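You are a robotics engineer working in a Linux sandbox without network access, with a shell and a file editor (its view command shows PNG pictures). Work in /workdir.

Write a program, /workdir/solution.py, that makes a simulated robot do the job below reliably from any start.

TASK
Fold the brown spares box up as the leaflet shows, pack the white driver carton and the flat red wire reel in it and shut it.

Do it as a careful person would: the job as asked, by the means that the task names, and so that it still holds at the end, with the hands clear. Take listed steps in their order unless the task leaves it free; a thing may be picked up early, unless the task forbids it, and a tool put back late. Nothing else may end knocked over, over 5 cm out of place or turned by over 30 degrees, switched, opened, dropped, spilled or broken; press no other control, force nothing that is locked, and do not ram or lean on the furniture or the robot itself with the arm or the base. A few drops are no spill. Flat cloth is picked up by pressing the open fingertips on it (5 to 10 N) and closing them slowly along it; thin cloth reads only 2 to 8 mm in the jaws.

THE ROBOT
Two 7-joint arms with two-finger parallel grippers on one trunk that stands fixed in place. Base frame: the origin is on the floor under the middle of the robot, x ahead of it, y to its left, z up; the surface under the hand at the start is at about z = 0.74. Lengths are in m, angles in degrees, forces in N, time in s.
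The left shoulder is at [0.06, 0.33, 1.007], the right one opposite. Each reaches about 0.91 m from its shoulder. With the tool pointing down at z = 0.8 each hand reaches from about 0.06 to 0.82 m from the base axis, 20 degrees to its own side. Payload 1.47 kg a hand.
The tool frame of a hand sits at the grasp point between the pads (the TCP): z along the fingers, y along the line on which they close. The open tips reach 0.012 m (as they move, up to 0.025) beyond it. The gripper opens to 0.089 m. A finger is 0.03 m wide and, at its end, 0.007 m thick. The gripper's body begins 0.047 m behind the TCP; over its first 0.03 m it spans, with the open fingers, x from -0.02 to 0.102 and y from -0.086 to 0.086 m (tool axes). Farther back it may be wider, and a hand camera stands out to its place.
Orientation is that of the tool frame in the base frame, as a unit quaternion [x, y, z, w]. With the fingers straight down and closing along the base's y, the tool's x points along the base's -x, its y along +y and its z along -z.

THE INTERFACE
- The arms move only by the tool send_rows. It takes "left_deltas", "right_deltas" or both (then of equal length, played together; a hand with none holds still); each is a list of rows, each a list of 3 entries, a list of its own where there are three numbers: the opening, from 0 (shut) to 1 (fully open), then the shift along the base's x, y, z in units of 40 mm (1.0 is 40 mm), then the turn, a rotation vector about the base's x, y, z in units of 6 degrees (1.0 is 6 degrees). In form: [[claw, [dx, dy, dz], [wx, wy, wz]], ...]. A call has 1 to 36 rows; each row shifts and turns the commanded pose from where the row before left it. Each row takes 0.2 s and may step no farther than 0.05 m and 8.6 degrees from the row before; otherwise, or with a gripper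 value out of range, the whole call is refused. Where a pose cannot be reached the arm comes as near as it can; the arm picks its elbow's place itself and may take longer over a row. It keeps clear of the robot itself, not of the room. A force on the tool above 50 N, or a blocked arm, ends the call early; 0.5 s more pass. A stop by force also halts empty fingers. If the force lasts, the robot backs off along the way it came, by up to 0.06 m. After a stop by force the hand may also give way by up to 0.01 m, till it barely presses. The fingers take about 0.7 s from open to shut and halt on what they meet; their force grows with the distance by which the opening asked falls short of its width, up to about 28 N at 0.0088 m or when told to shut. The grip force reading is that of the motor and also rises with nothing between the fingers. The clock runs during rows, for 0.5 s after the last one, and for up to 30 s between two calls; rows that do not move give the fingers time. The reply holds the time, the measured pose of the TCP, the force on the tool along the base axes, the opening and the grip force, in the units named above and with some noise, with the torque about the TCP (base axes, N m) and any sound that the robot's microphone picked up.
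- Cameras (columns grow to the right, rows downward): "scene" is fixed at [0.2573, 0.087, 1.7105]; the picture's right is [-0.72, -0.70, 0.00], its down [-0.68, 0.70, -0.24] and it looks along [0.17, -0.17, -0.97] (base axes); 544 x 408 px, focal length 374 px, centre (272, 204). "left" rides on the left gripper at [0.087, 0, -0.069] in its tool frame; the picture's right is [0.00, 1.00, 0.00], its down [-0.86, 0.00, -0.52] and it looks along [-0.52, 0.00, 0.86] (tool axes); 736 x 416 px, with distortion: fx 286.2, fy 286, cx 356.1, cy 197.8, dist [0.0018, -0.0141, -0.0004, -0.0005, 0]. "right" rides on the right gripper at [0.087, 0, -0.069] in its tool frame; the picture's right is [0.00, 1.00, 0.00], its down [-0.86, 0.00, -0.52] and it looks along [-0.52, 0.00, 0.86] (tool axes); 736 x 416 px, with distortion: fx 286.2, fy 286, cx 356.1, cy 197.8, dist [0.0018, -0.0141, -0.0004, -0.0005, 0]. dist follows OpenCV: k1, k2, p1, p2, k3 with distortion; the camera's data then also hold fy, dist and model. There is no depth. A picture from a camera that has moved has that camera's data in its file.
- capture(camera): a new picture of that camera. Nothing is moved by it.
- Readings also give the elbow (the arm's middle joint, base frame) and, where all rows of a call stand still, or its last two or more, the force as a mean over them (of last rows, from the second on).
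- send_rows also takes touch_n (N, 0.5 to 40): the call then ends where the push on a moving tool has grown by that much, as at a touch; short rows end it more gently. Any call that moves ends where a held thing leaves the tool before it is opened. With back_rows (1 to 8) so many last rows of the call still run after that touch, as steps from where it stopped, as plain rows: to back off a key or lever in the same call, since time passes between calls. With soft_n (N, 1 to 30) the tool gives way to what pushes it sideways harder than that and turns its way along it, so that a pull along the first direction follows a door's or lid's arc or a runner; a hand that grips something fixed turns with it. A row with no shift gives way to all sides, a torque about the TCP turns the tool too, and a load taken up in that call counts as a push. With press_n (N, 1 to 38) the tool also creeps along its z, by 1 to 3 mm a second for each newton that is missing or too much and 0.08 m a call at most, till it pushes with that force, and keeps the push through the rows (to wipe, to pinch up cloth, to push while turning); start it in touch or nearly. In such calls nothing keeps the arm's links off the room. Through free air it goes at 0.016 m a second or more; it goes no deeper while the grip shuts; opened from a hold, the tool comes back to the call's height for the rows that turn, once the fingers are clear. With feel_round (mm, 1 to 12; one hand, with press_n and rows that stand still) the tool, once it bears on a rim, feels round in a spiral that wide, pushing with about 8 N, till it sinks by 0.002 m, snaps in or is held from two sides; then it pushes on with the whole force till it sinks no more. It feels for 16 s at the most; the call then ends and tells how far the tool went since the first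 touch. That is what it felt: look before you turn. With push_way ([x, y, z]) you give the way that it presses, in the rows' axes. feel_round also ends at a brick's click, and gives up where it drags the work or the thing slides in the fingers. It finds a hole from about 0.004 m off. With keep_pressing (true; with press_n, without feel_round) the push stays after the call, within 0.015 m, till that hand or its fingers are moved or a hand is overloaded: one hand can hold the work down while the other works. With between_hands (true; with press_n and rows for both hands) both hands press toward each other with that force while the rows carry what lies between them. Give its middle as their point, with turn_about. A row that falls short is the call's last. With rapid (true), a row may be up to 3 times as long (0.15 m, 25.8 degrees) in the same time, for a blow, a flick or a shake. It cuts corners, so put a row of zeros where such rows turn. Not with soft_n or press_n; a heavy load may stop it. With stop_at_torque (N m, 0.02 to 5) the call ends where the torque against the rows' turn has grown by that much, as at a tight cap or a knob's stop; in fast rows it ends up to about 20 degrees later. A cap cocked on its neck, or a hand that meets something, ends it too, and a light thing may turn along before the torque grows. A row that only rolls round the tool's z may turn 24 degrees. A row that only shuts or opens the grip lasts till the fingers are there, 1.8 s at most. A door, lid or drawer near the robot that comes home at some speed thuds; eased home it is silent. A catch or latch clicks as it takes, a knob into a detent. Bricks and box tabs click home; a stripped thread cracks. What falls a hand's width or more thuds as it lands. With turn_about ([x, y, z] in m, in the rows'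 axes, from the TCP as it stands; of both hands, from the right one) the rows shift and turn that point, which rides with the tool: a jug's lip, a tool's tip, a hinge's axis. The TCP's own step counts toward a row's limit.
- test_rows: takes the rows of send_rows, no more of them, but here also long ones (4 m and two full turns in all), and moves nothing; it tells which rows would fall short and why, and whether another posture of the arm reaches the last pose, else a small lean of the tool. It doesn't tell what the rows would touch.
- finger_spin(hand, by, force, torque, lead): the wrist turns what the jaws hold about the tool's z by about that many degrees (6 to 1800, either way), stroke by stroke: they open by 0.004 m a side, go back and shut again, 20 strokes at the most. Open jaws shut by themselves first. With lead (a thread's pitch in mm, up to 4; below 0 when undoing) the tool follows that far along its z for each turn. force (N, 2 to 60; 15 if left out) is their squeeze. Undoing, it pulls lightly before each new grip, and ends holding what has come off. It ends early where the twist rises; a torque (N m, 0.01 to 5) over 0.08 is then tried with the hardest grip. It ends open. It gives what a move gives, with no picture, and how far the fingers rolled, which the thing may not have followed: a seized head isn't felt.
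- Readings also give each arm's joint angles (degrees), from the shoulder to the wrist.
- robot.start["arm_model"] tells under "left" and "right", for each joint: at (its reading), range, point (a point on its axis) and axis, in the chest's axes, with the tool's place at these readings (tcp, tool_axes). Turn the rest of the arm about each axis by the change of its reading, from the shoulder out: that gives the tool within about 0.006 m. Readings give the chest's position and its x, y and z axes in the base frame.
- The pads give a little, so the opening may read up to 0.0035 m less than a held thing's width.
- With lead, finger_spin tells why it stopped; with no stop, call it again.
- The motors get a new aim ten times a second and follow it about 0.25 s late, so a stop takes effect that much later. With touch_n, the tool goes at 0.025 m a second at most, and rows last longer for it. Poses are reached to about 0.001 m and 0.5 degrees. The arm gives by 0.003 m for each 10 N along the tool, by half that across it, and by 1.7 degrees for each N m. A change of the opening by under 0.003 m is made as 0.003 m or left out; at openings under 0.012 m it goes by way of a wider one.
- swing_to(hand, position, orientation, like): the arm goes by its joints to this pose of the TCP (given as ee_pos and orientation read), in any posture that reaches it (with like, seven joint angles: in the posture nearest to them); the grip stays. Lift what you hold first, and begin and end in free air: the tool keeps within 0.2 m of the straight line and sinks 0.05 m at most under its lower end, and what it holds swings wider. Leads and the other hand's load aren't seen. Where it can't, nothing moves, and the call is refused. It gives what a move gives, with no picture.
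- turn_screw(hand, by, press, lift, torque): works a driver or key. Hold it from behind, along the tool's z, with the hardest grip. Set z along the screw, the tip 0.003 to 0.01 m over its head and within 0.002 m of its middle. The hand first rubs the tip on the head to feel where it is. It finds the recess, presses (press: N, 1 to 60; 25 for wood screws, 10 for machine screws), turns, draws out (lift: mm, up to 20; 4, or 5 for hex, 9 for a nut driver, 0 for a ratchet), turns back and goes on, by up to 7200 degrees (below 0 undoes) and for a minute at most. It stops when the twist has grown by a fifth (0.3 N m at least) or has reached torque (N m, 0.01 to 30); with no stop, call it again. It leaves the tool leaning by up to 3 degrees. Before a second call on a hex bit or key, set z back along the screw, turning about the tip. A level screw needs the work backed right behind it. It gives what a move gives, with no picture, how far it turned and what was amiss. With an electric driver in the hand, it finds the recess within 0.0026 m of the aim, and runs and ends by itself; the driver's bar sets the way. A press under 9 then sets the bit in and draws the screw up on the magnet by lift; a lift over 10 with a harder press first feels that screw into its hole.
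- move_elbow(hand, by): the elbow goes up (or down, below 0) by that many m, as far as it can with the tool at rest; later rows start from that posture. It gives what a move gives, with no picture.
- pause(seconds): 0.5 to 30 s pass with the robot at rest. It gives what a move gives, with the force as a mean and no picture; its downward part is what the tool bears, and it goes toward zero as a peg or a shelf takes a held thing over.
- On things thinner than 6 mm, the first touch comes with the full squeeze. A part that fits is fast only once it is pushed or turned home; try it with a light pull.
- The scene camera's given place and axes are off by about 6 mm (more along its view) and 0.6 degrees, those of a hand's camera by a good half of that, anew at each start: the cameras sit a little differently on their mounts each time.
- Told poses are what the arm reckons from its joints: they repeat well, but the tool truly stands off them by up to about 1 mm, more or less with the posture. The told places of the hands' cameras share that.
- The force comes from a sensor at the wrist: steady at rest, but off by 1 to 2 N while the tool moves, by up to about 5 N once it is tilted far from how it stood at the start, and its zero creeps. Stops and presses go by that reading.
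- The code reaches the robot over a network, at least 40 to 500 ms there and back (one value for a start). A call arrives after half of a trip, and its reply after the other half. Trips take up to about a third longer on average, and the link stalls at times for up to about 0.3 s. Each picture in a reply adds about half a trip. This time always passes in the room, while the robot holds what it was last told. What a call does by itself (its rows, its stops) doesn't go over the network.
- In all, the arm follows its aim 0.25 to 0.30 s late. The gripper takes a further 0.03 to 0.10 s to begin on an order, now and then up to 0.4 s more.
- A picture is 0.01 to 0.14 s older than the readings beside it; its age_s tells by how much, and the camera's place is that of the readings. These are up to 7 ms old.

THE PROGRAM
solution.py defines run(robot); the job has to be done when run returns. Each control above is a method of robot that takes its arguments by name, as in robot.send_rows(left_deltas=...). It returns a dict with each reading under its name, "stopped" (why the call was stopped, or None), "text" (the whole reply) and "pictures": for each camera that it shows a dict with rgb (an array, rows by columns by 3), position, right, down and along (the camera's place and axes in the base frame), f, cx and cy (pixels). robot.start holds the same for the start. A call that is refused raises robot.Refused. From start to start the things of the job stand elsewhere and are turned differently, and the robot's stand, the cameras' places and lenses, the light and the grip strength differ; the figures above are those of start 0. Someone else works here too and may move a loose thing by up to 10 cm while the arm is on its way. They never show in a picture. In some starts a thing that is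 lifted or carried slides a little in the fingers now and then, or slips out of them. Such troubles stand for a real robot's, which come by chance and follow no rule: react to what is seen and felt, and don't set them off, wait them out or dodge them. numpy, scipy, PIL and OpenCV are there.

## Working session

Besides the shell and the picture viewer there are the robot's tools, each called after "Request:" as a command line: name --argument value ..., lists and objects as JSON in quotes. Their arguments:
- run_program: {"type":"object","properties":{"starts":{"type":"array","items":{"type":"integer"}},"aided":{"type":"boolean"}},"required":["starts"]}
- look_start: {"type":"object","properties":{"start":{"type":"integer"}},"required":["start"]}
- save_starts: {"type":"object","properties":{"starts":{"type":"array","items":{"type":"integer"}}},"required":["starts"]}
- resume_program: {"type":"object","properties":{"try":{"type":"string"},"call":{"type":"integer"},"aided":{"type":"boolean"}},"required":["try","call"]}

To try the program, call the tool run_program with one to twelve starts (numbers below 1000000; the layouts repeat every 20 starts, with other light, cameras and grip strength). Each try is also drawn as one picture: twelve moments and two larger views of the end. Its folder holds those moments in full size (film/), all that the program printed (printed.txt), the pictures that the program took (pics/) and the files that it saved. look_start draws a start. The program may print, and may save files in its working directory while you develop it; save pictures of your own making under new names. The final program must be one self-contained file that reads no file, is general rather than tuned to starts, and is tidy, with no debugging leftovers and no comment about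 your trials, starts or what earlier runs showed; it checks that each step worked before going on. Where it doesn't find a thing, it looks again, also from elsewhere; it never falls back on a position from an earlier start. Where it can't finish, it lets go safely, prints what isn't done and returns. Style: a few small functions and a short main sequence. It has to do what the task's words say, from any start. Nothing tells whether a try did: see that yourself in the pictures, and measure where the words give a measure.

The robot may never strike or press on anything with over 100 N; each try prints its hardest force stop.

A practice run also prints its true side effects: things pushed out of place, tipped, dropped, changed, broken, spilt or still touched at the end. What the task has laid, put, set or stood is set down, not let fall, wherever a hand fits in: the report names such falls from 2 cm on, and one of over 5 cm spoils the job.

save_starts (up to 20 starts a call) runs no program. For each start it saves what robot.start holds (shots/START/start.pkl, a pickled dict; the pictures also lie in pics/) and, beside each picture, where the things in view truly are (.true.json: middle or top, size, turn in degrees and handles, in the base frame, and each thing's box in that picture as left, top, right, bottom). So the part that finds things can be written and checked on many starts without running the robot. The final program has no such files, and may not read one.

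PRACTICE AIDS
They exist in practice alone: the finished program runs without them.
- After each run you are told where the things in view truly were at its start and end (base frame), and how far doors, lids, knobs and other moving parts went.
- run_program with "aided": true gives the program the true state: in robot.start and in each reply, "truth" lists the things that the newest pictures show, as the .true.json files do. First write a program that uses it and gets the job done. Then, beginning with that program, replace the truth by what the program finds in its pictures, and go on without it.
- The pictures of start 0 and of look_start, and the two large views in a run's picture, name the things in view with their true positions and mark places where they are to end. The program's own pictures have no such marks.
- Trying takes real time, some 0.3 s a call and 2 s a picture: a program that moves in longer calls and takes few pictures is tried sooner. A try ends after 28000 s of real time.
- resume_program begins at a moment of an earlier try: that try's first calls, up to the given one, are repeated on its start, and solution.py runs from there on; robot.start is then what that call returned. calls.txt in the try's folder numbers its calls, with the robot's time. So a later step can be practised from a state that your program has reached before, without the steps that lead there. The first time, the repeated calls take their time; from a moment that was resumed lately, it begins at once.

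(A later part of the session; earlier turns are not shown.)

Request:
run_program --starts '[0]' --aided true

```text
start 0: the program ran to its end; ended at 29 s after 20 calls; force stops 0; side effects: none; picture: runs/002_start0/film.png
truly, at the start (base frame, m): brown spares box middle [0.463, -0.128, 0.741], turned 169.0 degrees; white driver carton middle [0.403, 0.142, 0.748], turned -105.0 degrees; brown spares box inside top [0.462, -0.13, 0.743], turned 169.0 degrees; flat red wire reel middle [0.507, 0.115, 0.748], turned -106.0 degrees; blue workshop t-shirt middle [0.628, 0.308, 0.784], its own corners (two of the hem, then the upper outer ends) [[0.722, 0.316, 0.744], [0.618, 0.289, 0.742], [0.708, 0.437, 0.752], [0.697, 0.248, 0.741]], the middle of its top edge [0.517, 0.34, 0.744], 12% lying open; brown spares box inner wall middle [0.495, 0.034, 0.741], turned to -0.0 degrees (shut 90.0, open 0.0); brown spares box wall top middle [0.489, 0.005, 0.741], turned to -0.0 degrees (shut 90.0, open 0.0); brown spares box back wall middle [0.443, -0.23, 0.741], turned to -0.0 degrees (shut 90.0, open 0.0); brown spares box right back ear middle [0.326, -0.206, 0.741], turned to 0.0 degrees (shut 90.0, open 0.0); brown spares box lid middle [0.423, -0.327, 0.741], turned to 0.0 degrees (shut 90.0, open 0.0); brown spares box front wall middle [0.483, -0.026, 0.741], turned to -0.0 degrees (shut 90.0, open 0.0); brown spares box right lid wing middle [0.317, -0.31, 0.741], turned to 0.0 degrees (shut 90.0, open 0.0); brown spares box right front ear middle [0.366, -0.004, 0.741], turned to -0.0 degrees (shut 90.0, open 0.0); brown spares box right side middle [0.346, -0.105, 0.741], turned to -0.0 degrees (shut 90.0, open 0.0); brown spares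 box left back ear middle [0.56, -0.252, 0.741], turned to 0.0 degrees (shut 90.0, open 0.0); brown spares box left lid wing middle [0.529, -0.352, 0.741], turned to 0.0 degrees (shut 90.0, open 0.0)
truly, at the end (base frame, m): brown spares box middle [0.463, -0.128, 0.741], turned 169.0 degrees; white driver carton middle [0.403, 0.142, 0.748], turned -105.0 degrees; brown spares box inside top [0.462, -0.13, 0.743], turned 169.0 degrees; flat red wire reel middle [0.507, 0.115, 0.748], turned -106.0 degrees; brown spares box wall top middle [0.489, 0.005, 0.741], turned to -0.0 degrees (shut 90.0, open 0.0); brown spares box front wall middle [0.483, -0.026, 0.741], turned to -0.0 degrees (shut 90.0, open 0.0); brown spares box inner wall middle [0.495, 0.034, 0.741], turned to -0.0 degrees (shut 90.0, open 0.0); brown spares box right front ear middle [0.366, -0.004, 0.741], turned to -0.0 degrees (shut 90.0, open 0.0); brown spares box left front ear middle [0.599, -0.05, 0.741], turned to -0.0 degrees (shut 90.0, open 0.0); brown spares box right side middle [0.346, -0.105, 0.741], turned to -0.0 degrees (shut 90.0, open 0.0); brown spares box left side middle [0.58, -0.151, 0.741], turned to -0.0 degrees (shut 90.0, open 0.0); brown spares box back wall middle [0.443, -0.23, 0.741], turned to -0.0 degrees (shut 90.0, open 0.0); brown spares box right back ear middle [0.326, -0.206, 0.741], turned to 0.0 degrees (shut 90.0, open 0.0); brown spares box left back ear middle [0.56, -0.252, 0.741], turned to 0.0 degrees (shut 90.0, open 0.0); box leaflet middle [0.733, -0.211, 0.873], turned -94.0 degrees; blue workshop t-shirt middle [0.628, 0.308, 0.784], its own corners (two of the hem, then the upper outer ends) [[0.722, 0.316, 0.744], [0.618, 0.289, 0.742],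 [0.708, 0.437, 0.752], [0.697, 0.248, 0.741]], the middle of its top edge [0.517, 0.34, 0.744], 12% lying open
truly, parts that move: brown spares box inner wall turns from 90 (shut) to 0 (open) degrees: -0 at the start, -0 to -0 on the way, -0 at the end; brown spares box wall top turns from 90 (shut) to 0 (open) degrees: -0 at the start, -0 to -0 on the way, -0 at the end; brown spares box back wall turns from 90 (shut) to 0 (open) degrees: -0 at the start, -0 to -0 on the way, -0 at the end; brown spares box right back ear turns from 90 (shut) to 0 (open) degrees: 0 at the start, 0 to 0 on the way, 0 at the end; brown spares box lid turns from 90 (shut) to 0 (open) degrees: 0 at the start, 0 to 0 on the way, 0 at the end; brown spares box front wall turns from 90 (shut) to 0 (open) degrees: -0 at the start, -0 to -0 on the way, -0 at the end; brown spares box right lid wing turns from 90 (shut) to 0 (open) degrees: 0 at the start, 0 to 0 on the way, 0 at the end; brown spares box right front ear turns from 90 (shut) to 0 (open) degrees: -0 at the start, -0 to -0 on the way, -0 at the end
_torque: [0.0, 0.01, 0.0]
left_opening: 0.0887
left_gripper_force: 0.0
left_joint angles: [78.2, -50.6, -48.6, 126.0, -35.3, 92.4, -139.1]
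left_elbow: [0.057, 0.5379, 1.22]
right_ee_pos: [0.47, -0.2998, 0.9001]
right_orientation: [0.0, 0.977, 0.0, -0.214]
right_ft_force: [-0.3, 0.4, 0.2]
right_mean force: [-0.49, -0.12, -0.19]
right_ft_torque: [-0.06, -0.03, 0.02]
right_opening: 0.0887
right_gripper_force: 0.0
right_joint angles: [-4.7, 13.0, 8.7, 110.6, -0.2, 81.1, -175.6]
right_elbow: [0.1771, -0.3319, 1.281]
right joints allow a turn about the tool's z of: [360.0, 0.0]
chest position: [0.0, -0.0001, 1.0072]
chest axes: [[1.0, 0.0, 0.0], [0.0, 1.0, 0.0], [0.0, 0.0, 1.0]] []
time_s: 25.4
left_ee_pos: [0.3998, 0.2999, 1.0499]
left_orientation: [-0.001, 1.0, -0.001, -0.002]
left_ft_force: [-0.1, 0.1, 0.0]
left_mean force: [-0.02, 0.1, 0.18]
left_ft_torque: [-0.01, -0.01, 0.01]
left_opening: 0.0887
left_gripper_force: 0.0
left_joint angles: [78.2, -50.6, -48.6, 126.0, -35.3, 92.4, -139.1]
left_elbow: [0.057, 0.5379, 1.22]
right_ee_pos: [0.4699, -0.1494, 0.9003]
right_orientation: [0.002, 0.976, -0.001, -0.22]
right_ft_force: [-0.4, 0.4, -0.2]
right_mean force: [-0.27, 0.53, -0.26]
right_ft_torque: [-0.07, -0.03, 0.02]
right_opening: 0.0887
right_gripper_force: 0.0
right_joint angles: [5.3, 19.5, 16.1, 102.7, 3.7, 82.3, -159.4]
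right_elbow: [0.2041, -0.3019, 1.2662]
right joints allow a turn about the tool's z of: [360.0, -20.0]
chest position: [0.0, -0.0001, 1.0072]
chest axes: [[1.0, 0.0, 0.0], [0.0, 1.0, 0.0], [0.0, 0.0, 1.0]] []
time_s: 28.1
left_ee_pos: [0.3996, 0.2999, 1.0499]
left_orientation: [-0.001, 1.0, -0.001, -0.002]
left_ft_force: [-0.2, -0.1, 0.0]
left_mean force: [-0.19, 0.06, 0.16]
left_ft_torque: [0.01, -0.02, 0.01]
left_opening: 0.0887
left_gripper_force: 0.1
left_joint angles: [78.2, -50.6, -48.5, 126.0, -35.3, 92.4, -139.1]
left_elbow: [0.057, 0.5379, 1.22]
right_ee_pos: [0.4694, -0.0002, 0.8998]
right_orientation: [0.001, 0.976, 0.001, -0.217]
right_ft_force: [-0.4, 0.0, -0.4]
right_mean force: [-0.13, 0.48, -0.15]
right_ft_torque: [-0.01, -0.01, 0.0]
right_opening: 0.0887
right_gripper_force: 0.1
right_joint angles: [16.9, 32.9, 21.1, 84.6, 3.6, 84.6, -144.0]
right_elbow: [0.2459, -0.254, 1.2261]
right joints allow a turn about the tool's z of: [340.0, -70.0]
chest position: [0.0, -0.0001, 1.0072]
chest axes: [[1.0, 0.0001, 0.0], [-0.0001, 1.0, 0.0], [0.0, 0.0, 1.0]] []
dict_keys(['stopped', 'text', 'taken', 'truth', 'pictures']) taken
```

```bash
cd /workdir; ls runs/002_start0 runs/002_start0/pics runs/002_start0/film; cat runs/002_start0/calls.txt; head -c 1200 runs/002_start0/printed.txt
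```

```text
runs/002_start0:
calls.txt
film
film.png
pics
printed.txt
solution.py

runs/002_start0/film:
00_0s.png
01_5s.png
02_5s.png
03_10s.png
04_10s.png
05_18s.png
06_18s.png
07_23s.png
08_23s.png
09_28s.png
10_28s.png
11_29s.png

runs/002_start0/pics:
000_left.json
000_left.png
000_right.json
000_right.png
000_scene.json
000_scene.png
003_right.json
003_right.png
006_right.json
006_right.png
008_right.json
008_right.png
011_right.json
011_right.png
013_right.json
013_right.png
016_right.json
016_right.png
020_right.json
020_right.png
022_right.json
022_right.png
025_right.json
025_right.png
1 1.9 s send_rows
2 5.0 s send_rows
3 5.4 s capture
4 7.5 s send_rows
5 7.9 s capture
6 10.2 s send_rows
7 10.5 s capture
8 12.5 s send_rows
9 12.9 s capture
10 15.2 s send_rows
11 15.5 s capture
12 17.6 s send_rows
13 17.9 s capture
14 20.4 s send_rows
15 22.8 s send_rows
16 23.1 s capture
17 25.4 s send_rows
18 25.8 s capture
19 28.1 s send_rows
20 28.5 s capture
['Refused', '__class__', '__delattr__', '__dict__', '__dir__', '__doc__', '__eq__', '__firstlineno__', '__format__', '__ge__', '__getattr__', '__getattribute__', '__getstate__', '__gt__', '__hash__', '__init__', '__init_subclass__', '__le__', '__lt__', '__module__', '__ne__', '__new__', '__reduce__', '__reduce_ex__', '__repr__', '__setattr__', '__sizeof__', '__static_attributes__', '__str__', '__subclasshook__', '__weakref__', '_answer', '_n', 'start']
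[{"name": "brown spares box", "centre": [0.463, -0.128, 0.741], "size": [0.183, 0.153, 0.003], "yaw": 169.0, "tilt": 0, "foot_top_z": [0.74, 0.743]}, {"name": "white driver carton", "centre": [0.403, 0.142, 0.748], "size": [0.08, 0.052, 0.016], "yaw": -105.0, "tilt": 0, "foot_top_z": [0.74, 0.756]}, {"name": "brown spares box inside", "top": [0.462, -0.13, 0.743], "size": [0.156, 0.116], "yaw": 169.0}, {"name": "flat red wire reel", "centre": [0.507, 0.115, 0.748], "size": [0.052, 0.052, 0.016], "yaw": -106.0, "tilt": 0, "foot_top_z": [0.74, 0.756]}, {"name": "blue workshop t-shirt", "centre": [0.628, 0.308, 0.784], "corners": [[0.543, 0.409, 0.742], [0.565, 0.232, 0.801], [0.718, 0.237, 0.743], [0.692, 0.455, 0.747]], "top_z": 0.884
```

```bash
cd /workdir; python3 -c "
import cv2,numpy as np
ims=[cv2.rotate(cv2.imread(f'runs/002_start0/pics/{i:03d}_right.png'),cv2.ROTATE_180) for i in (3,6,8,11,13,16)]
cv2.imwrite('tmp/a.png',np.vstack([np.hstack(ims[r*2:r*2+2]) for r in range(3)]))
"
```

```text
(no output)
```

View /workdir/tmp/a.png

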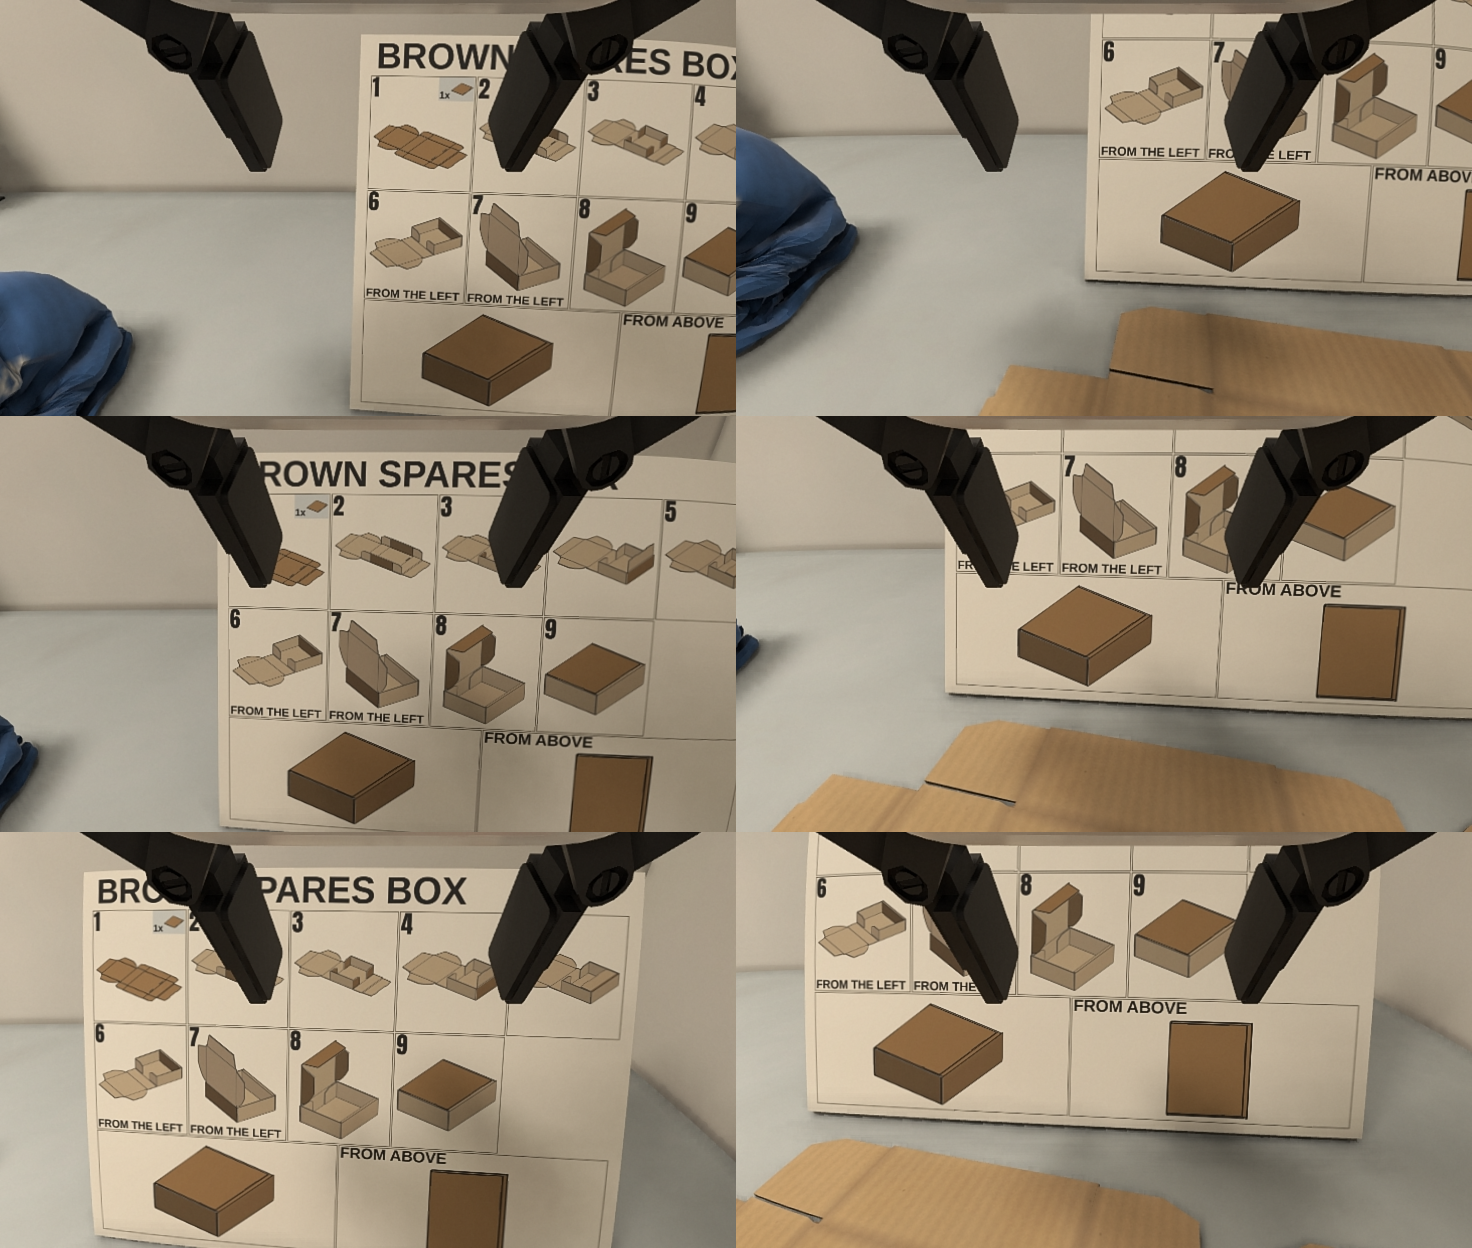

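View /workdir/runs/002_start0/film.png

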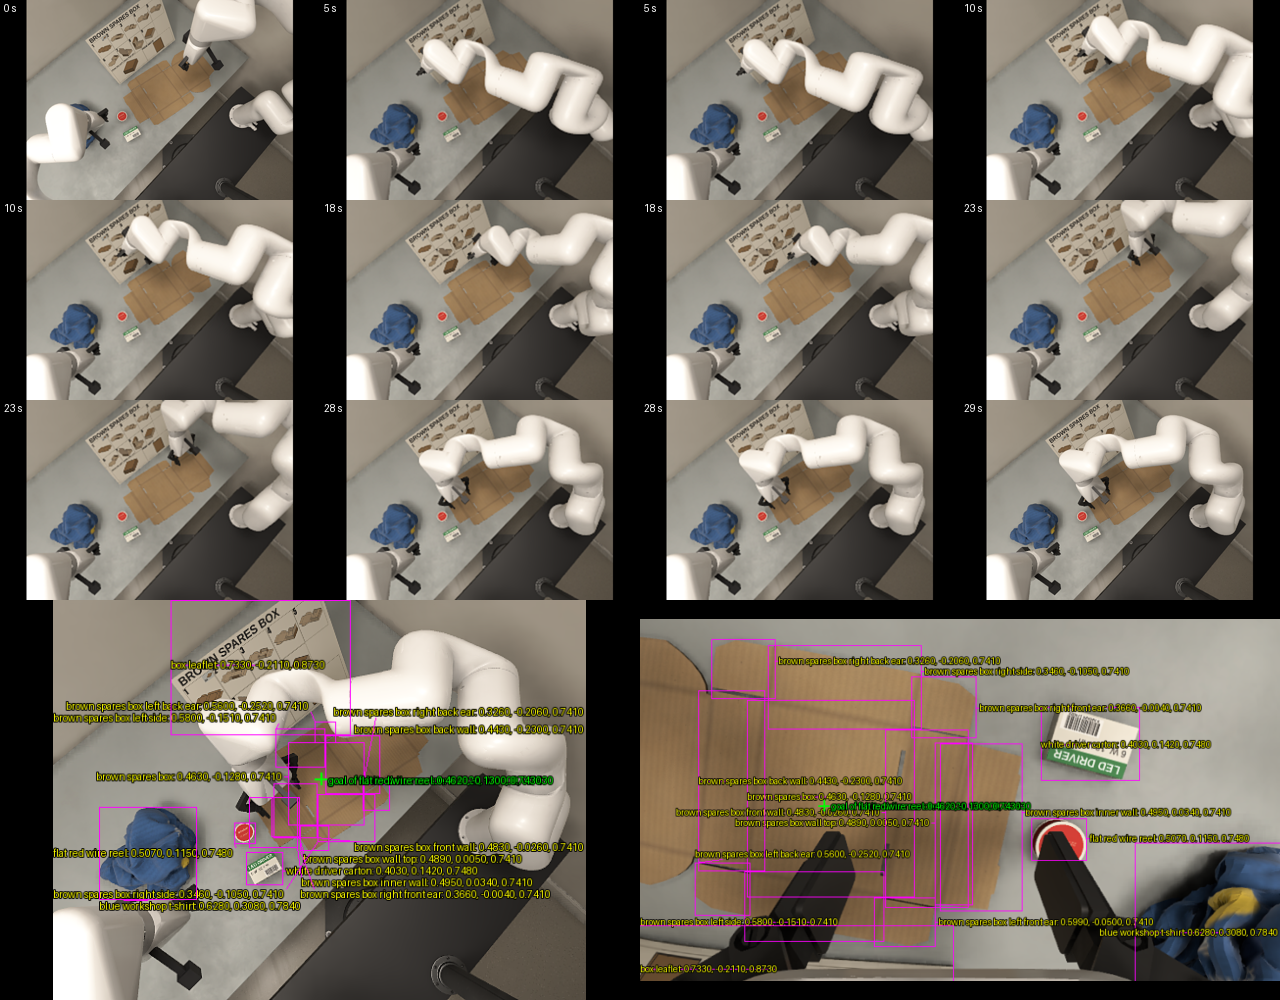

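```bash
cd /workdir; python3 -c "
import cv2,numpy as np
L=lambda i: cv2.rotate(cv2.imread(f'runs/002_start0/pics/{i:03d}_right.png'),cv2.ROTATE_180)
def c(i,x,y,w=130,h=110): return cv2.resize(L(i)[y:y+h,x:x+w],None,fx=4,fy=4,interpolation=cv2.INTER_CUBIC)
ims=[c(8,320,85),c(13,280,80),c(8,540,90),c(13,510,85),c(6,355,40),c(11,315,45),c(6,575,45),c(16,385,45),c(11,560,175,130,110)]
cv2.imwrite('tmp/a.png',np.vstack([np.hstack(ims[r*3:r*3+3]) for r in range(3)]))
ims=[L(i) for i in (20,22,25)]
cv2.imwrite('tmp/b.png',cv2.resize(np.vstack(ims),None,fx=1.3,fy=1.3,interpolation=cv2.INTER_CUBIC))
"
```

```text
(no output)
```

View /workdir/tmp/a.png

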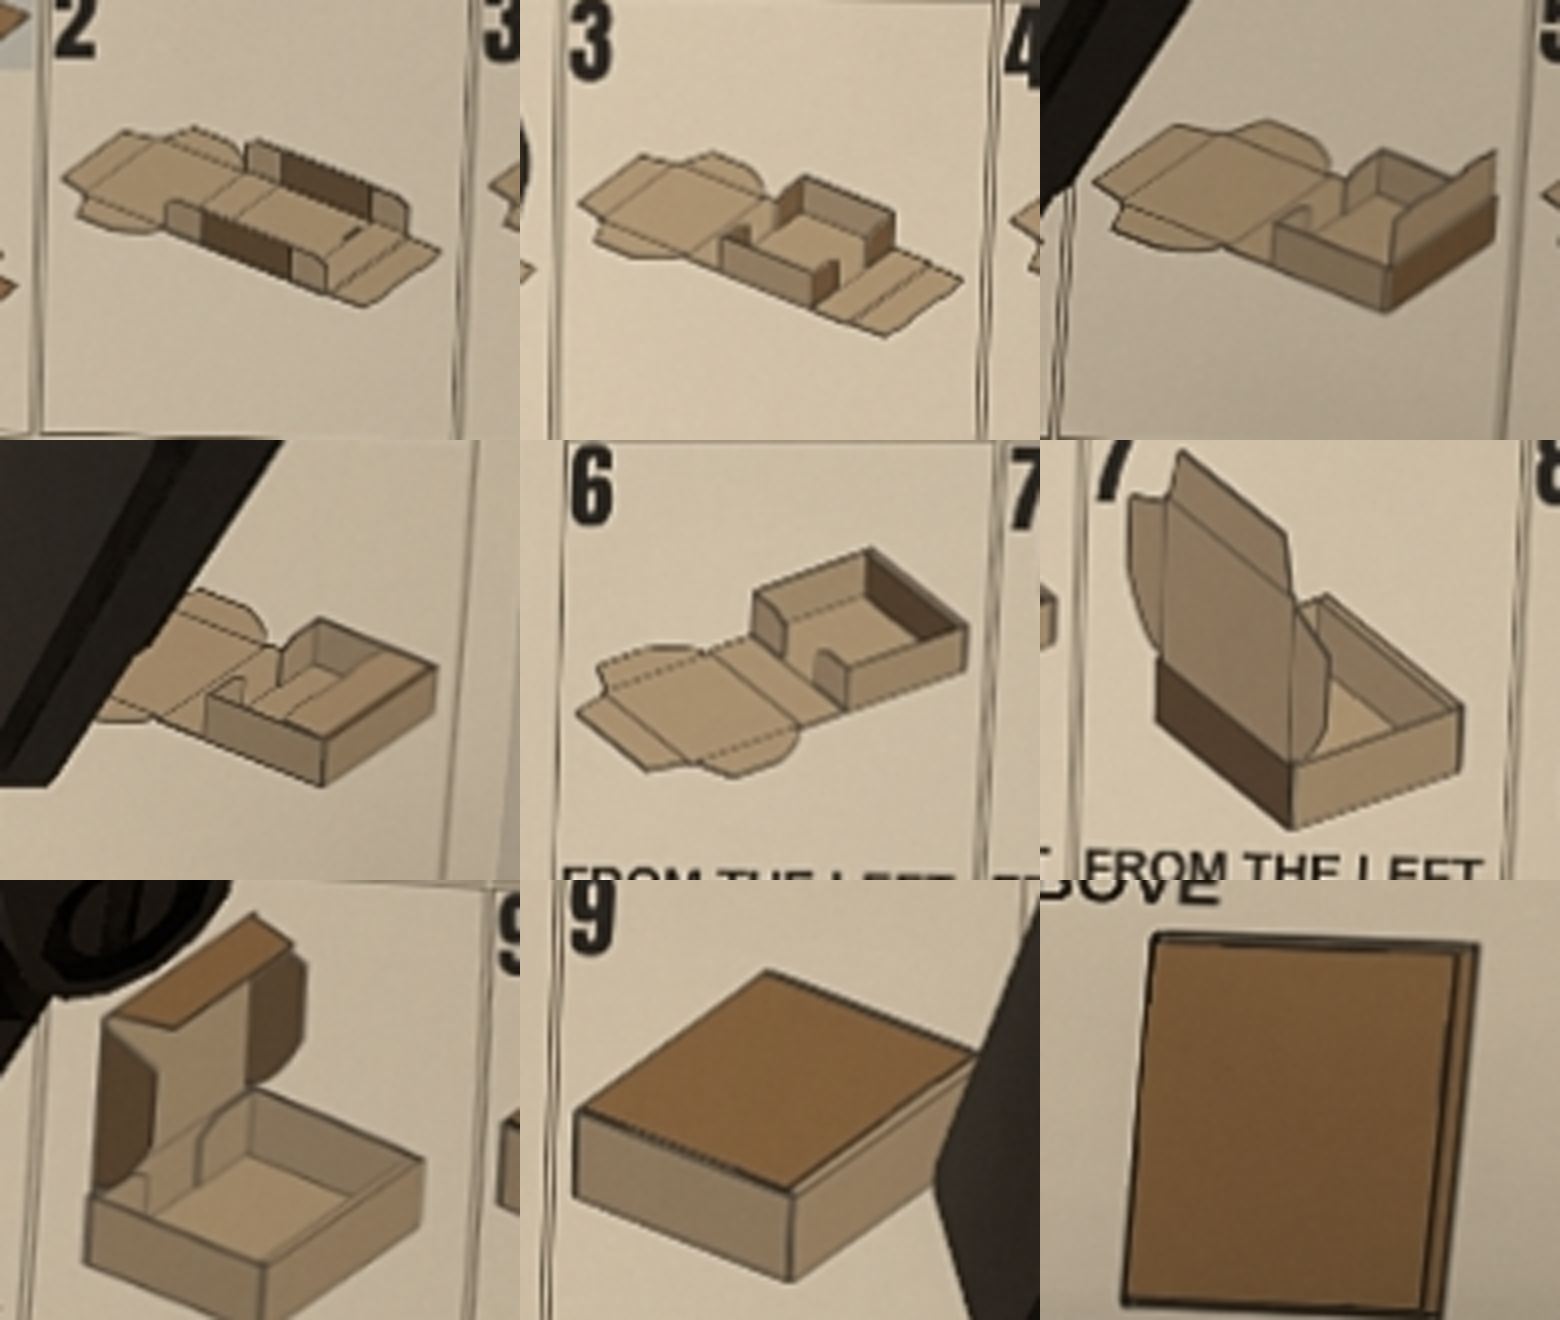

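View /workdir/tmp/b.png

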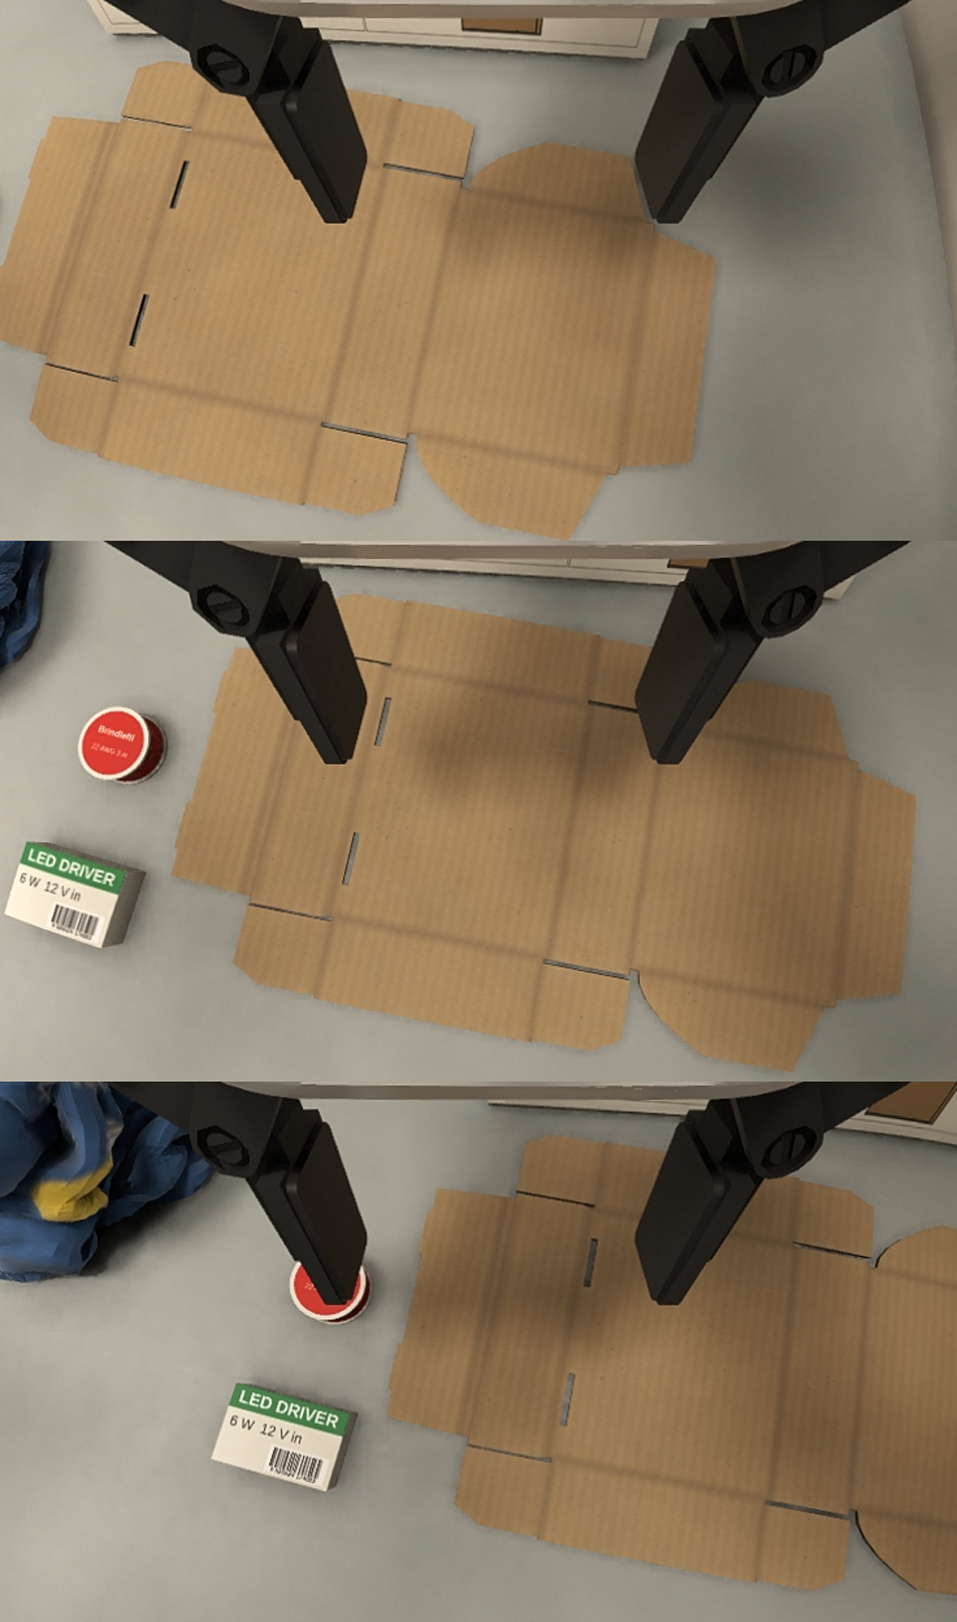

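```bash
cd /workdir; cat > geo.py <<'EOF'
import json,numpy as np,collections
acc=collections.defaultdict(list)
for i in range(20):
    d={}
    for c in ['scene','left','right']:
        for t in json.load(open(f'shots/{i}/pics/000_{c}.true.json'))['things']: d[t['name']]=t
    b=d['brown spares box']; c=np.array(b['centre']); 
    a=np.radians(b['yaw']-180)
    if 'brown spares box inner wall' in d and 'brown spares box lid' in d:
        v=np.array(d['brown spares box inner wall']['centre'])-np.array(d['brown spares box lid']['centre'])
        a=np.arctan2(v[1],v[0])-np.pi/2
    R=np.array([[np.cos(a),-np.sin(a),0],[np.sin(a),np.cos(a),0],[0,0,1]])
    for n,t in d.items():
        if 'moves' in t:
            acc[n].append(np.r_[R.T@(np.array(t['centre'])-c),R.T@(np.array(t['pivot'])-c),R.T@np.array(t['axis'])/1000, R.T@(np.array(t.get('handles',[t['centre']])[0])-c), np.array(t['shut_open'])/1000])
np.set_printoptions(precision=1,suppress=True,linewidth=200)
for n,v in acc.items(): print(n[17:].ljust(16),len(v),np.mean(v,0)*1000)
EOF
python3 geo.py
cat > rect.py <<'EOF'
import json,numpy as np,cv2
def load(p):
    c=json.load(open(p+'.json')); c['rgb']=cv2.imread(p+'.png'); return c
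def project(c,P):
    Q=(P-np.array(c['position']))@np.array([c['right'],c['down'],c['along']]).T
    x,y=Q[...,0]/Q[...,2],Q[...,1]/Q[...,2]
    if 'dist' in c:
        k1,k2,p1,p2,k3=c['dist']; r=x*x+y*y; g=1+k1*r+k2*r*r+k3*r**3
        x,y=x*g+2*p1*x*y+p2*(r+2*x*x),y*g+p1*(r+2*y*y)+2*p2*x*y
    return np.stack([c['f']*x+c['cx'],c.get('fy',c['f'])*y+c['cy']],-1)
if __name__=='__main__':
    a=np.radians(-11.1); c0=np.array([0.463,-0.128])
    s=3
    vv=np.arange(220,-360,-1/s); uu=np.arange(170,-170,-1/s)
    V,U=np.meshgrid(vv,uu)
    P=np.stack([c0[0]+(U*np.cos(a)-V*np.sin(a))/1000,c0[1]+(U*np.sin(a)+V*np.cos(a))/1000,0*U+0.743],-1)
    for i in (20,22,25):
        c=load(f'runs/002_start0/pics/{i:03d}_right')
        m=project(c,P).astype(np.float32)-0.5
        im=cv2.remap(c['rgb'],m[...,0],m[...,1],cv2.INTER_CUBIC)
        for v in range(200,-360,-20):
            x=int((220-v)*s); 
            cv2.putText(im,str(v),(x-12,15),0,0.4,(255,0,0),1)
            for u in range(160,-170,-20):
                y=int((170-u)*s); cv2.circle(im,(x,y),1,(255,0,0),-1)
        for u in range(160,-170,-20):
            y=int((170-u)*s);cv2.putText(im,str(u),(0,y+4),0,0.4,(255,0,0),1)
        cv2.imwrite(f'tmp/r{i}.png',im)
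EOF
python3 rect.py
```

```text
inner wall       17 [  0.1 165.3   0.    0.  138.2   0.    1.   -0.    0.    0.1 184.5   0.   90.    0. ]
wall top         18 [  0.1 135.    0.    0.1 131.5   0.    1.   -0.    0.    0.1 135.    0.   90.    0. ]
back wall        20 [   0.1 -104.4    0.     0.1  -76.8    0.    -1.     0.     0.     0.1 -104.4    0.    90.     0. ]
right back ear   19 [-119.1 -102.8    0.  -119.7  -73.3    0.    -1.     0.     0.  -114.7 -125.5    0.    90.     0. ]
lid              19 [   0.  -203.5    0.     0.  -131.8    0.    -1.     0.     0.     0.  -203.5    0.    90.     0. ]
front wall       19 [  0.1 104.1   0.    0.1  76.4   0.    1.   -0.    0.    0.1 104.1   0.   90.    0. ]
right lid wing   12 [-108.  -206.6    0.   -87.1 -203.4    0.     0.     1.     0.  -126.  -219.8    0.    90.     0. ]
right front ear  11 [-119.   102.4    0.  -119.9   72.8    0.     1.    -0.     0.  -114.7  125.     0.    90.     0. ]
right side       18 [-119.1   -0.1    0.   -91.4   -0.2    0.     0.     1.     0.  -119.1   -0.1    0.    90.     0. ]
left back ear    20 [ 119.1 -102.7    0.   119.7  -73.2    0.    -1.     0.     0.   108.2 -125.3    0.    90.     0. ]
left lid wing    13 [ 108.  -206.8    0.    87.1 -203.3    0.    -0.    -1.     0.   126.  -219.9    0.    90.     0. ]
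left side        19 [119.2  -0.    0.   91.6  -0.2   0.   -0.   -1.    0.  119.2  -0.    0.   90.    0. ]
left front ear   12 [119.  102.4   0.  119.8  73.    0.    1.   -0.    0.  108.4 125.    0.   90.    0. ]
lid flap         4 [  -0.4 -297.7    0.    -0.5 -274.8    0.    -1.     0.     0.    -0.1 -313.4    0.    90.     0. ]
```

View /workdir/tmp/r22.png

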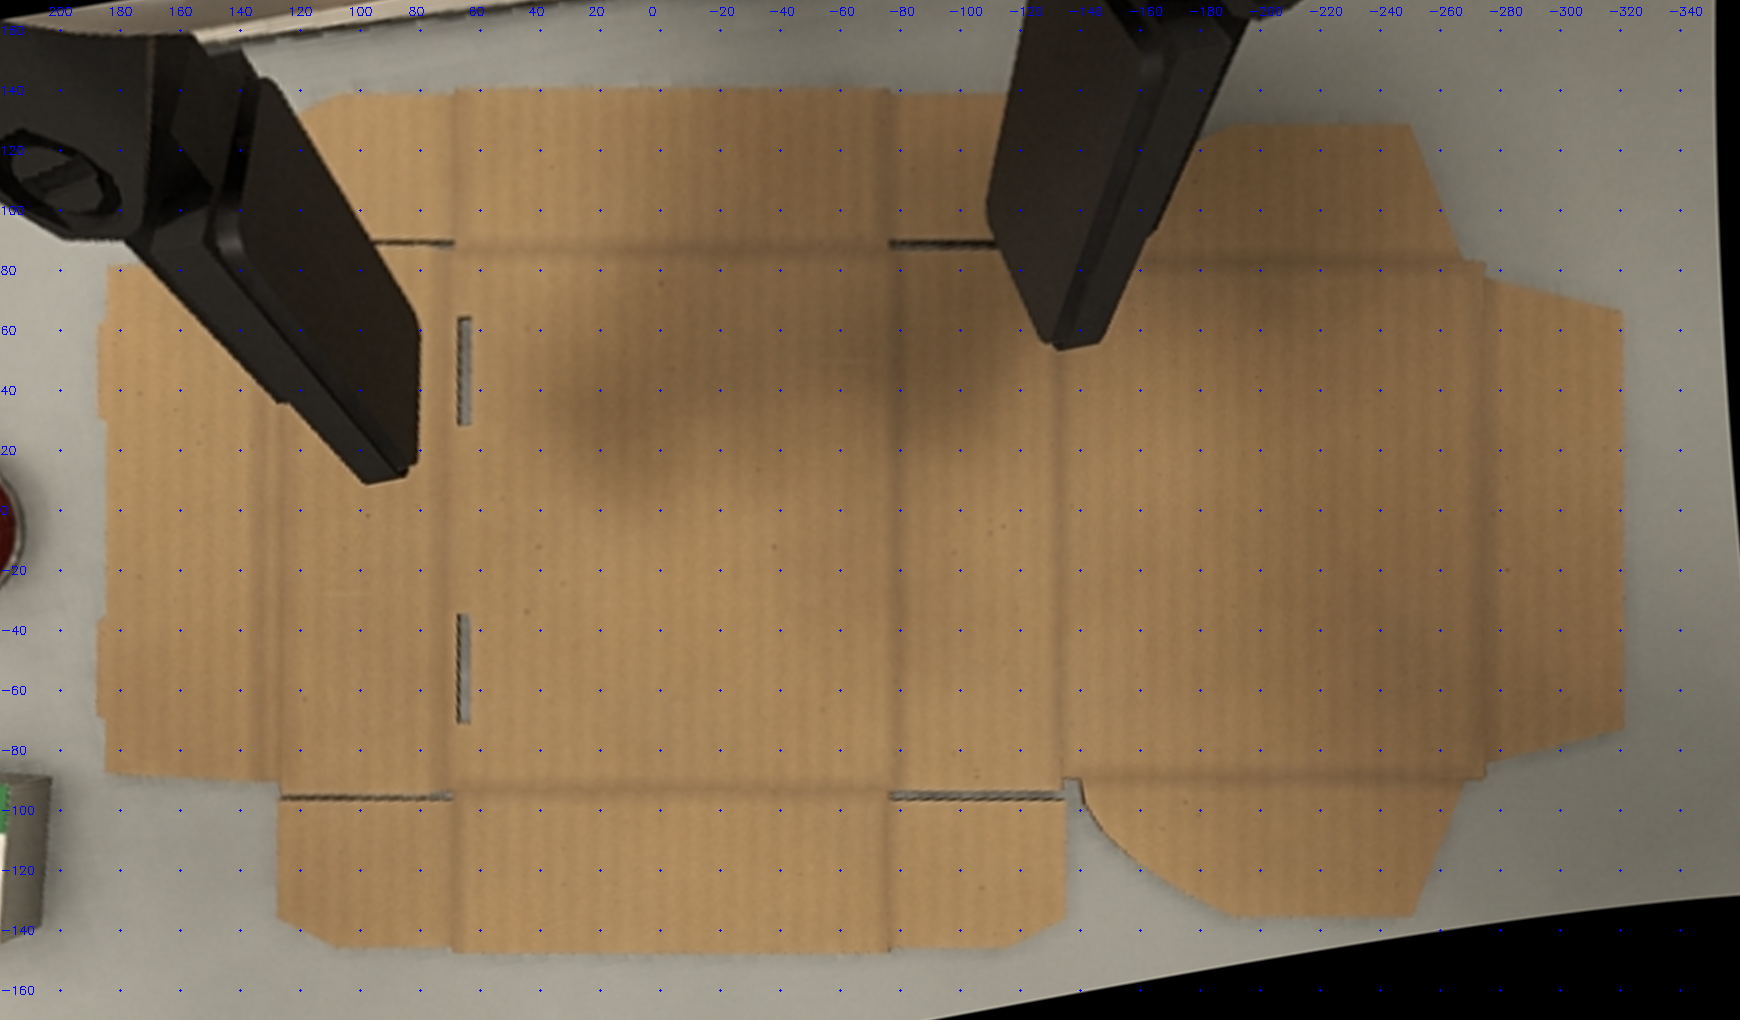

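```bash
mkdir -p /workdir/dev; cd /workdir; cat > dev/lib.py <<'EOF'
import numpy as np, cv2, json
from scipy.spatial.transform import Rotation as Rot, Slerp
np.set_printoptions(precision=1, suppress=True, linewidth=200)
A = lambda *x: np.array(x, float)
def unit(v): v = np.array(v, float); return v/np.linalg.norm(v)
def tool(z, x):
    z = unit(z); x = unit(np.array(x, float)-np.dot(x, z)*z)
    return Rot.from_matrix(np.c_[x, np.cross(z, x), z])
def rot(axis, deg): return Rot.from_rotvec(unit(axis)*deg, degrees=True)
def reach(gap):
    s = (gap/2-9)/55
    return 12+55*np.sqrt(1-s*s)-42.04
class Bot:
    """poses in mm, in frame self.F=(origin, Rot)"""
    def __init__(s, robot):
        s.r = robot; s.st = robot.start; s.o = A(0,0,0); s.F = Rot.identity(); s.truth = {}
        s.gap = {h: min(89, s.st[h+'_opening']*1000) for h in ('left','right')}
        s.take(s.st)
    def take(s, r):
        if 'left_ee_pos' in r: s.st = r
        if r.get('pictures'):
            for t in r.get('truth', []): s.truth[t['name'].replace('brown spares box','').strip() or 'box'] = t
        return r
    def boxframe(s):
        b = s.truth['box']; s.o = A(*b['centre'][:2], 0.74)*1000; s.F = rot([0,0,1], b['yaw']-180)
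    def pose(s, h):
        return s.F.inv().apply(A(*s.st[h+'_ee_pos'])*1000-s.o), s.F.inv()*Rot.from_quat(s.st[h+'_orientation'])
    def force(s, h):
        return s.F.inv().apply(s.st.get(h+'_mean force', s.st[h+'_ft_force']))
    def show(s, tag='', hands=('left','right')):
        out = f"[{s.st['time_s']:.1f}] {tag}"
        for h in hands:
            p, R = s.pose(h); g = s.st[h+'_opening']*1000
            out += f" | {h[0]} tip{p+R.apply([0,0,reach(g)])} F{s.force(h)} g{g:.1f}"
        if s.st.get('stopped'): out += ' STOP '+str(s.st['stopped'])
        for l in s.st['text'].split('\n'):
            if 'sound' in l or 'hear' in l or 'short' in l: out += ' <<'+l
        print(out)
    def rows(s, h, pts, step, turn, counts=None):
        p, R = s.pose(h); g = s.gap[h]; out = []; ns = []
        for i, (q, Q, g1) in enumerate(pts):
            g1 = g if g1 is None else g1; Q = R if Q is None else Q; q = p if q is None else np.array(q, float)
            d = s.F.apply(q-p); w = s.F.apply((Q*R.inv()).as_rotvec(degrees=True))
            n = counts[i] if counts else int(max(np.ceil(np.linalg.norm(d)/step), np.ceil(np.linalg.norm(w)/turn), 1))
            ns.append(n)
            for k in range(n): out.append([float(np.clip((g+(g1-g)*(k+1)/n)/88.7,0,1)), (d/n/40).tolist(), (w/n/6).tolist()])
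            p, R, g = q, Q, g1
        return out, ns, g
    def go(s, left=None, right=None, step=35, turn=8, still=0, tag='', **kw):
        paths = {h: v for h, v in (('left', left), ('right', right)) if v}
        counts = None
        if len(paths) == 2:
            counts = np.max([s.rows(h, v, step, turn)[1] for h, v in paths.items()], 0).tolist()
        R = {}
        for h, v in paths.items():
            R[h], _, s.gap[h] = s.rows(h, v, step, turn, counts)
            R[h] += [[R[h][-1][0], [0,0,0], [0,0,0]]]*still
        n = len(R[h])
        for i in range(0, n, 36):
            s.take(s.r.send_rows(**{h+'_deltas': v[i:i+36] for h, v in R.items()}, **kw))
            if s.st['stopped']: break
        s.show(tag, list(paths))
        return s.st
    def swing(s, h, p, R, like=None):
        kw = {'like': list(like)} if like is not None else {}
        s.take(s.r.swing_to(hand=h, position=((s.F.apply(p)+s.o)/1000).tolist(), orientation=(s.F*R).as_quat().tolist(), **kw))
        s.show('swing', [h]); print('    q', s.st[h+'_joint angles'])
    def snap(s, cam, name=None):
        r = s.take(s.r.capture(camera=cam))
        ts = {t['name'].replace('brown spares box','').strip() or 'box': t for t in r.get('truth', [])}
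        if ts:
            print('   SEE', cam, {k: v['now'] for k, v in ts.items() if 'now' in v and abs(v['now']) > 0.4}, [(v['centre'], v['yaw'], v['tilt']) for k, v in ts.items() if k == 'box'])
        return r['pictures'][cam]
def tipat(p, R, gap=0, off=(0,0,0)):
    """waypoint that puts the point between the fingertips (+off, tool axes) at p"""
    return (np.array(p, float)-R.apply(A(*off)+[0,0,reach(gap)]), R, gap)
EOF
cat > dev/e1.py <<'EOF'
def run(robot):
    b = Bot(robot)
    D = tool([0,0,-1],[-1,0,0])
    b.go(right=[([400,-120,900], D, 89)], still=2)
    t = np.radians(59)
    RL = tool([0,-np.sin(t),-np.cos(t)], [0,0,-1])
    b.swing('left', A(400,60,960), RL)
    print(b.st['text'])
    b.snap('left')
    b.go(right=[(None, None, 0)], still=5)
    b.snap('left')
    b.go(right=[(None, tool([0,0,-1],[0,1,0]), 0)], still=2)
    b.go(right=[(None, tool([0,0,-1],[1,0.01,0]), 0)], still=2)
    b.snap('left')
    b.go(right=[([400,-60,900], None, 0)], still=2)
    b.snap('left')
    b.go(right=[([400,-120,900], None, 0)], still=2)
    b.go(right=[(None, tool([0,0,-1],[0,-1,0]), 0)], still=2)
    b.snap('left')
    b.go(right=[(None, None, 89)], still=5)
    b.snap('left')
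    b.go(right=[([400,-50,900], None, 89)], still=2)
    b.snap('left')
    b.go(right=[(None, None, 0)], still=5)
    b.snap('left')
    print(b.st['text'])
    b.go(left=[([400,250,1000], None, None)])
    b.go(right=[([400,-120,900], None, 0)], still=2)
    b.go(right=[([400,-120,775], None, 0)], still=2)
    b.go(right=[([400,-120,760], None, 0)], step=2, touch_n=3)
    print(b.st['text'])
    for i in range(4):
        p,R = b.pose('right')
        b.go(right=[(p-[0,0,1], None, 0)], still=3)
    for i in range(3):
        b.go(right=[(None, None, 0)], still=3)
    print(b.st['text'])
    b.go(right=[(b.pose('right')[0]+[0,0,30], None, 0)], still=3)
EOF
cat > mk <<'EOF'
#!/bin/bash
cd /workdir; cat dev/lib.py $(for f in "$@"; do echo dev/$f.py; done) > solution.py; python3 -m py_compile solution.py
EOF
chmod +x mk; ./mk e1
```

```text
(no output)
```

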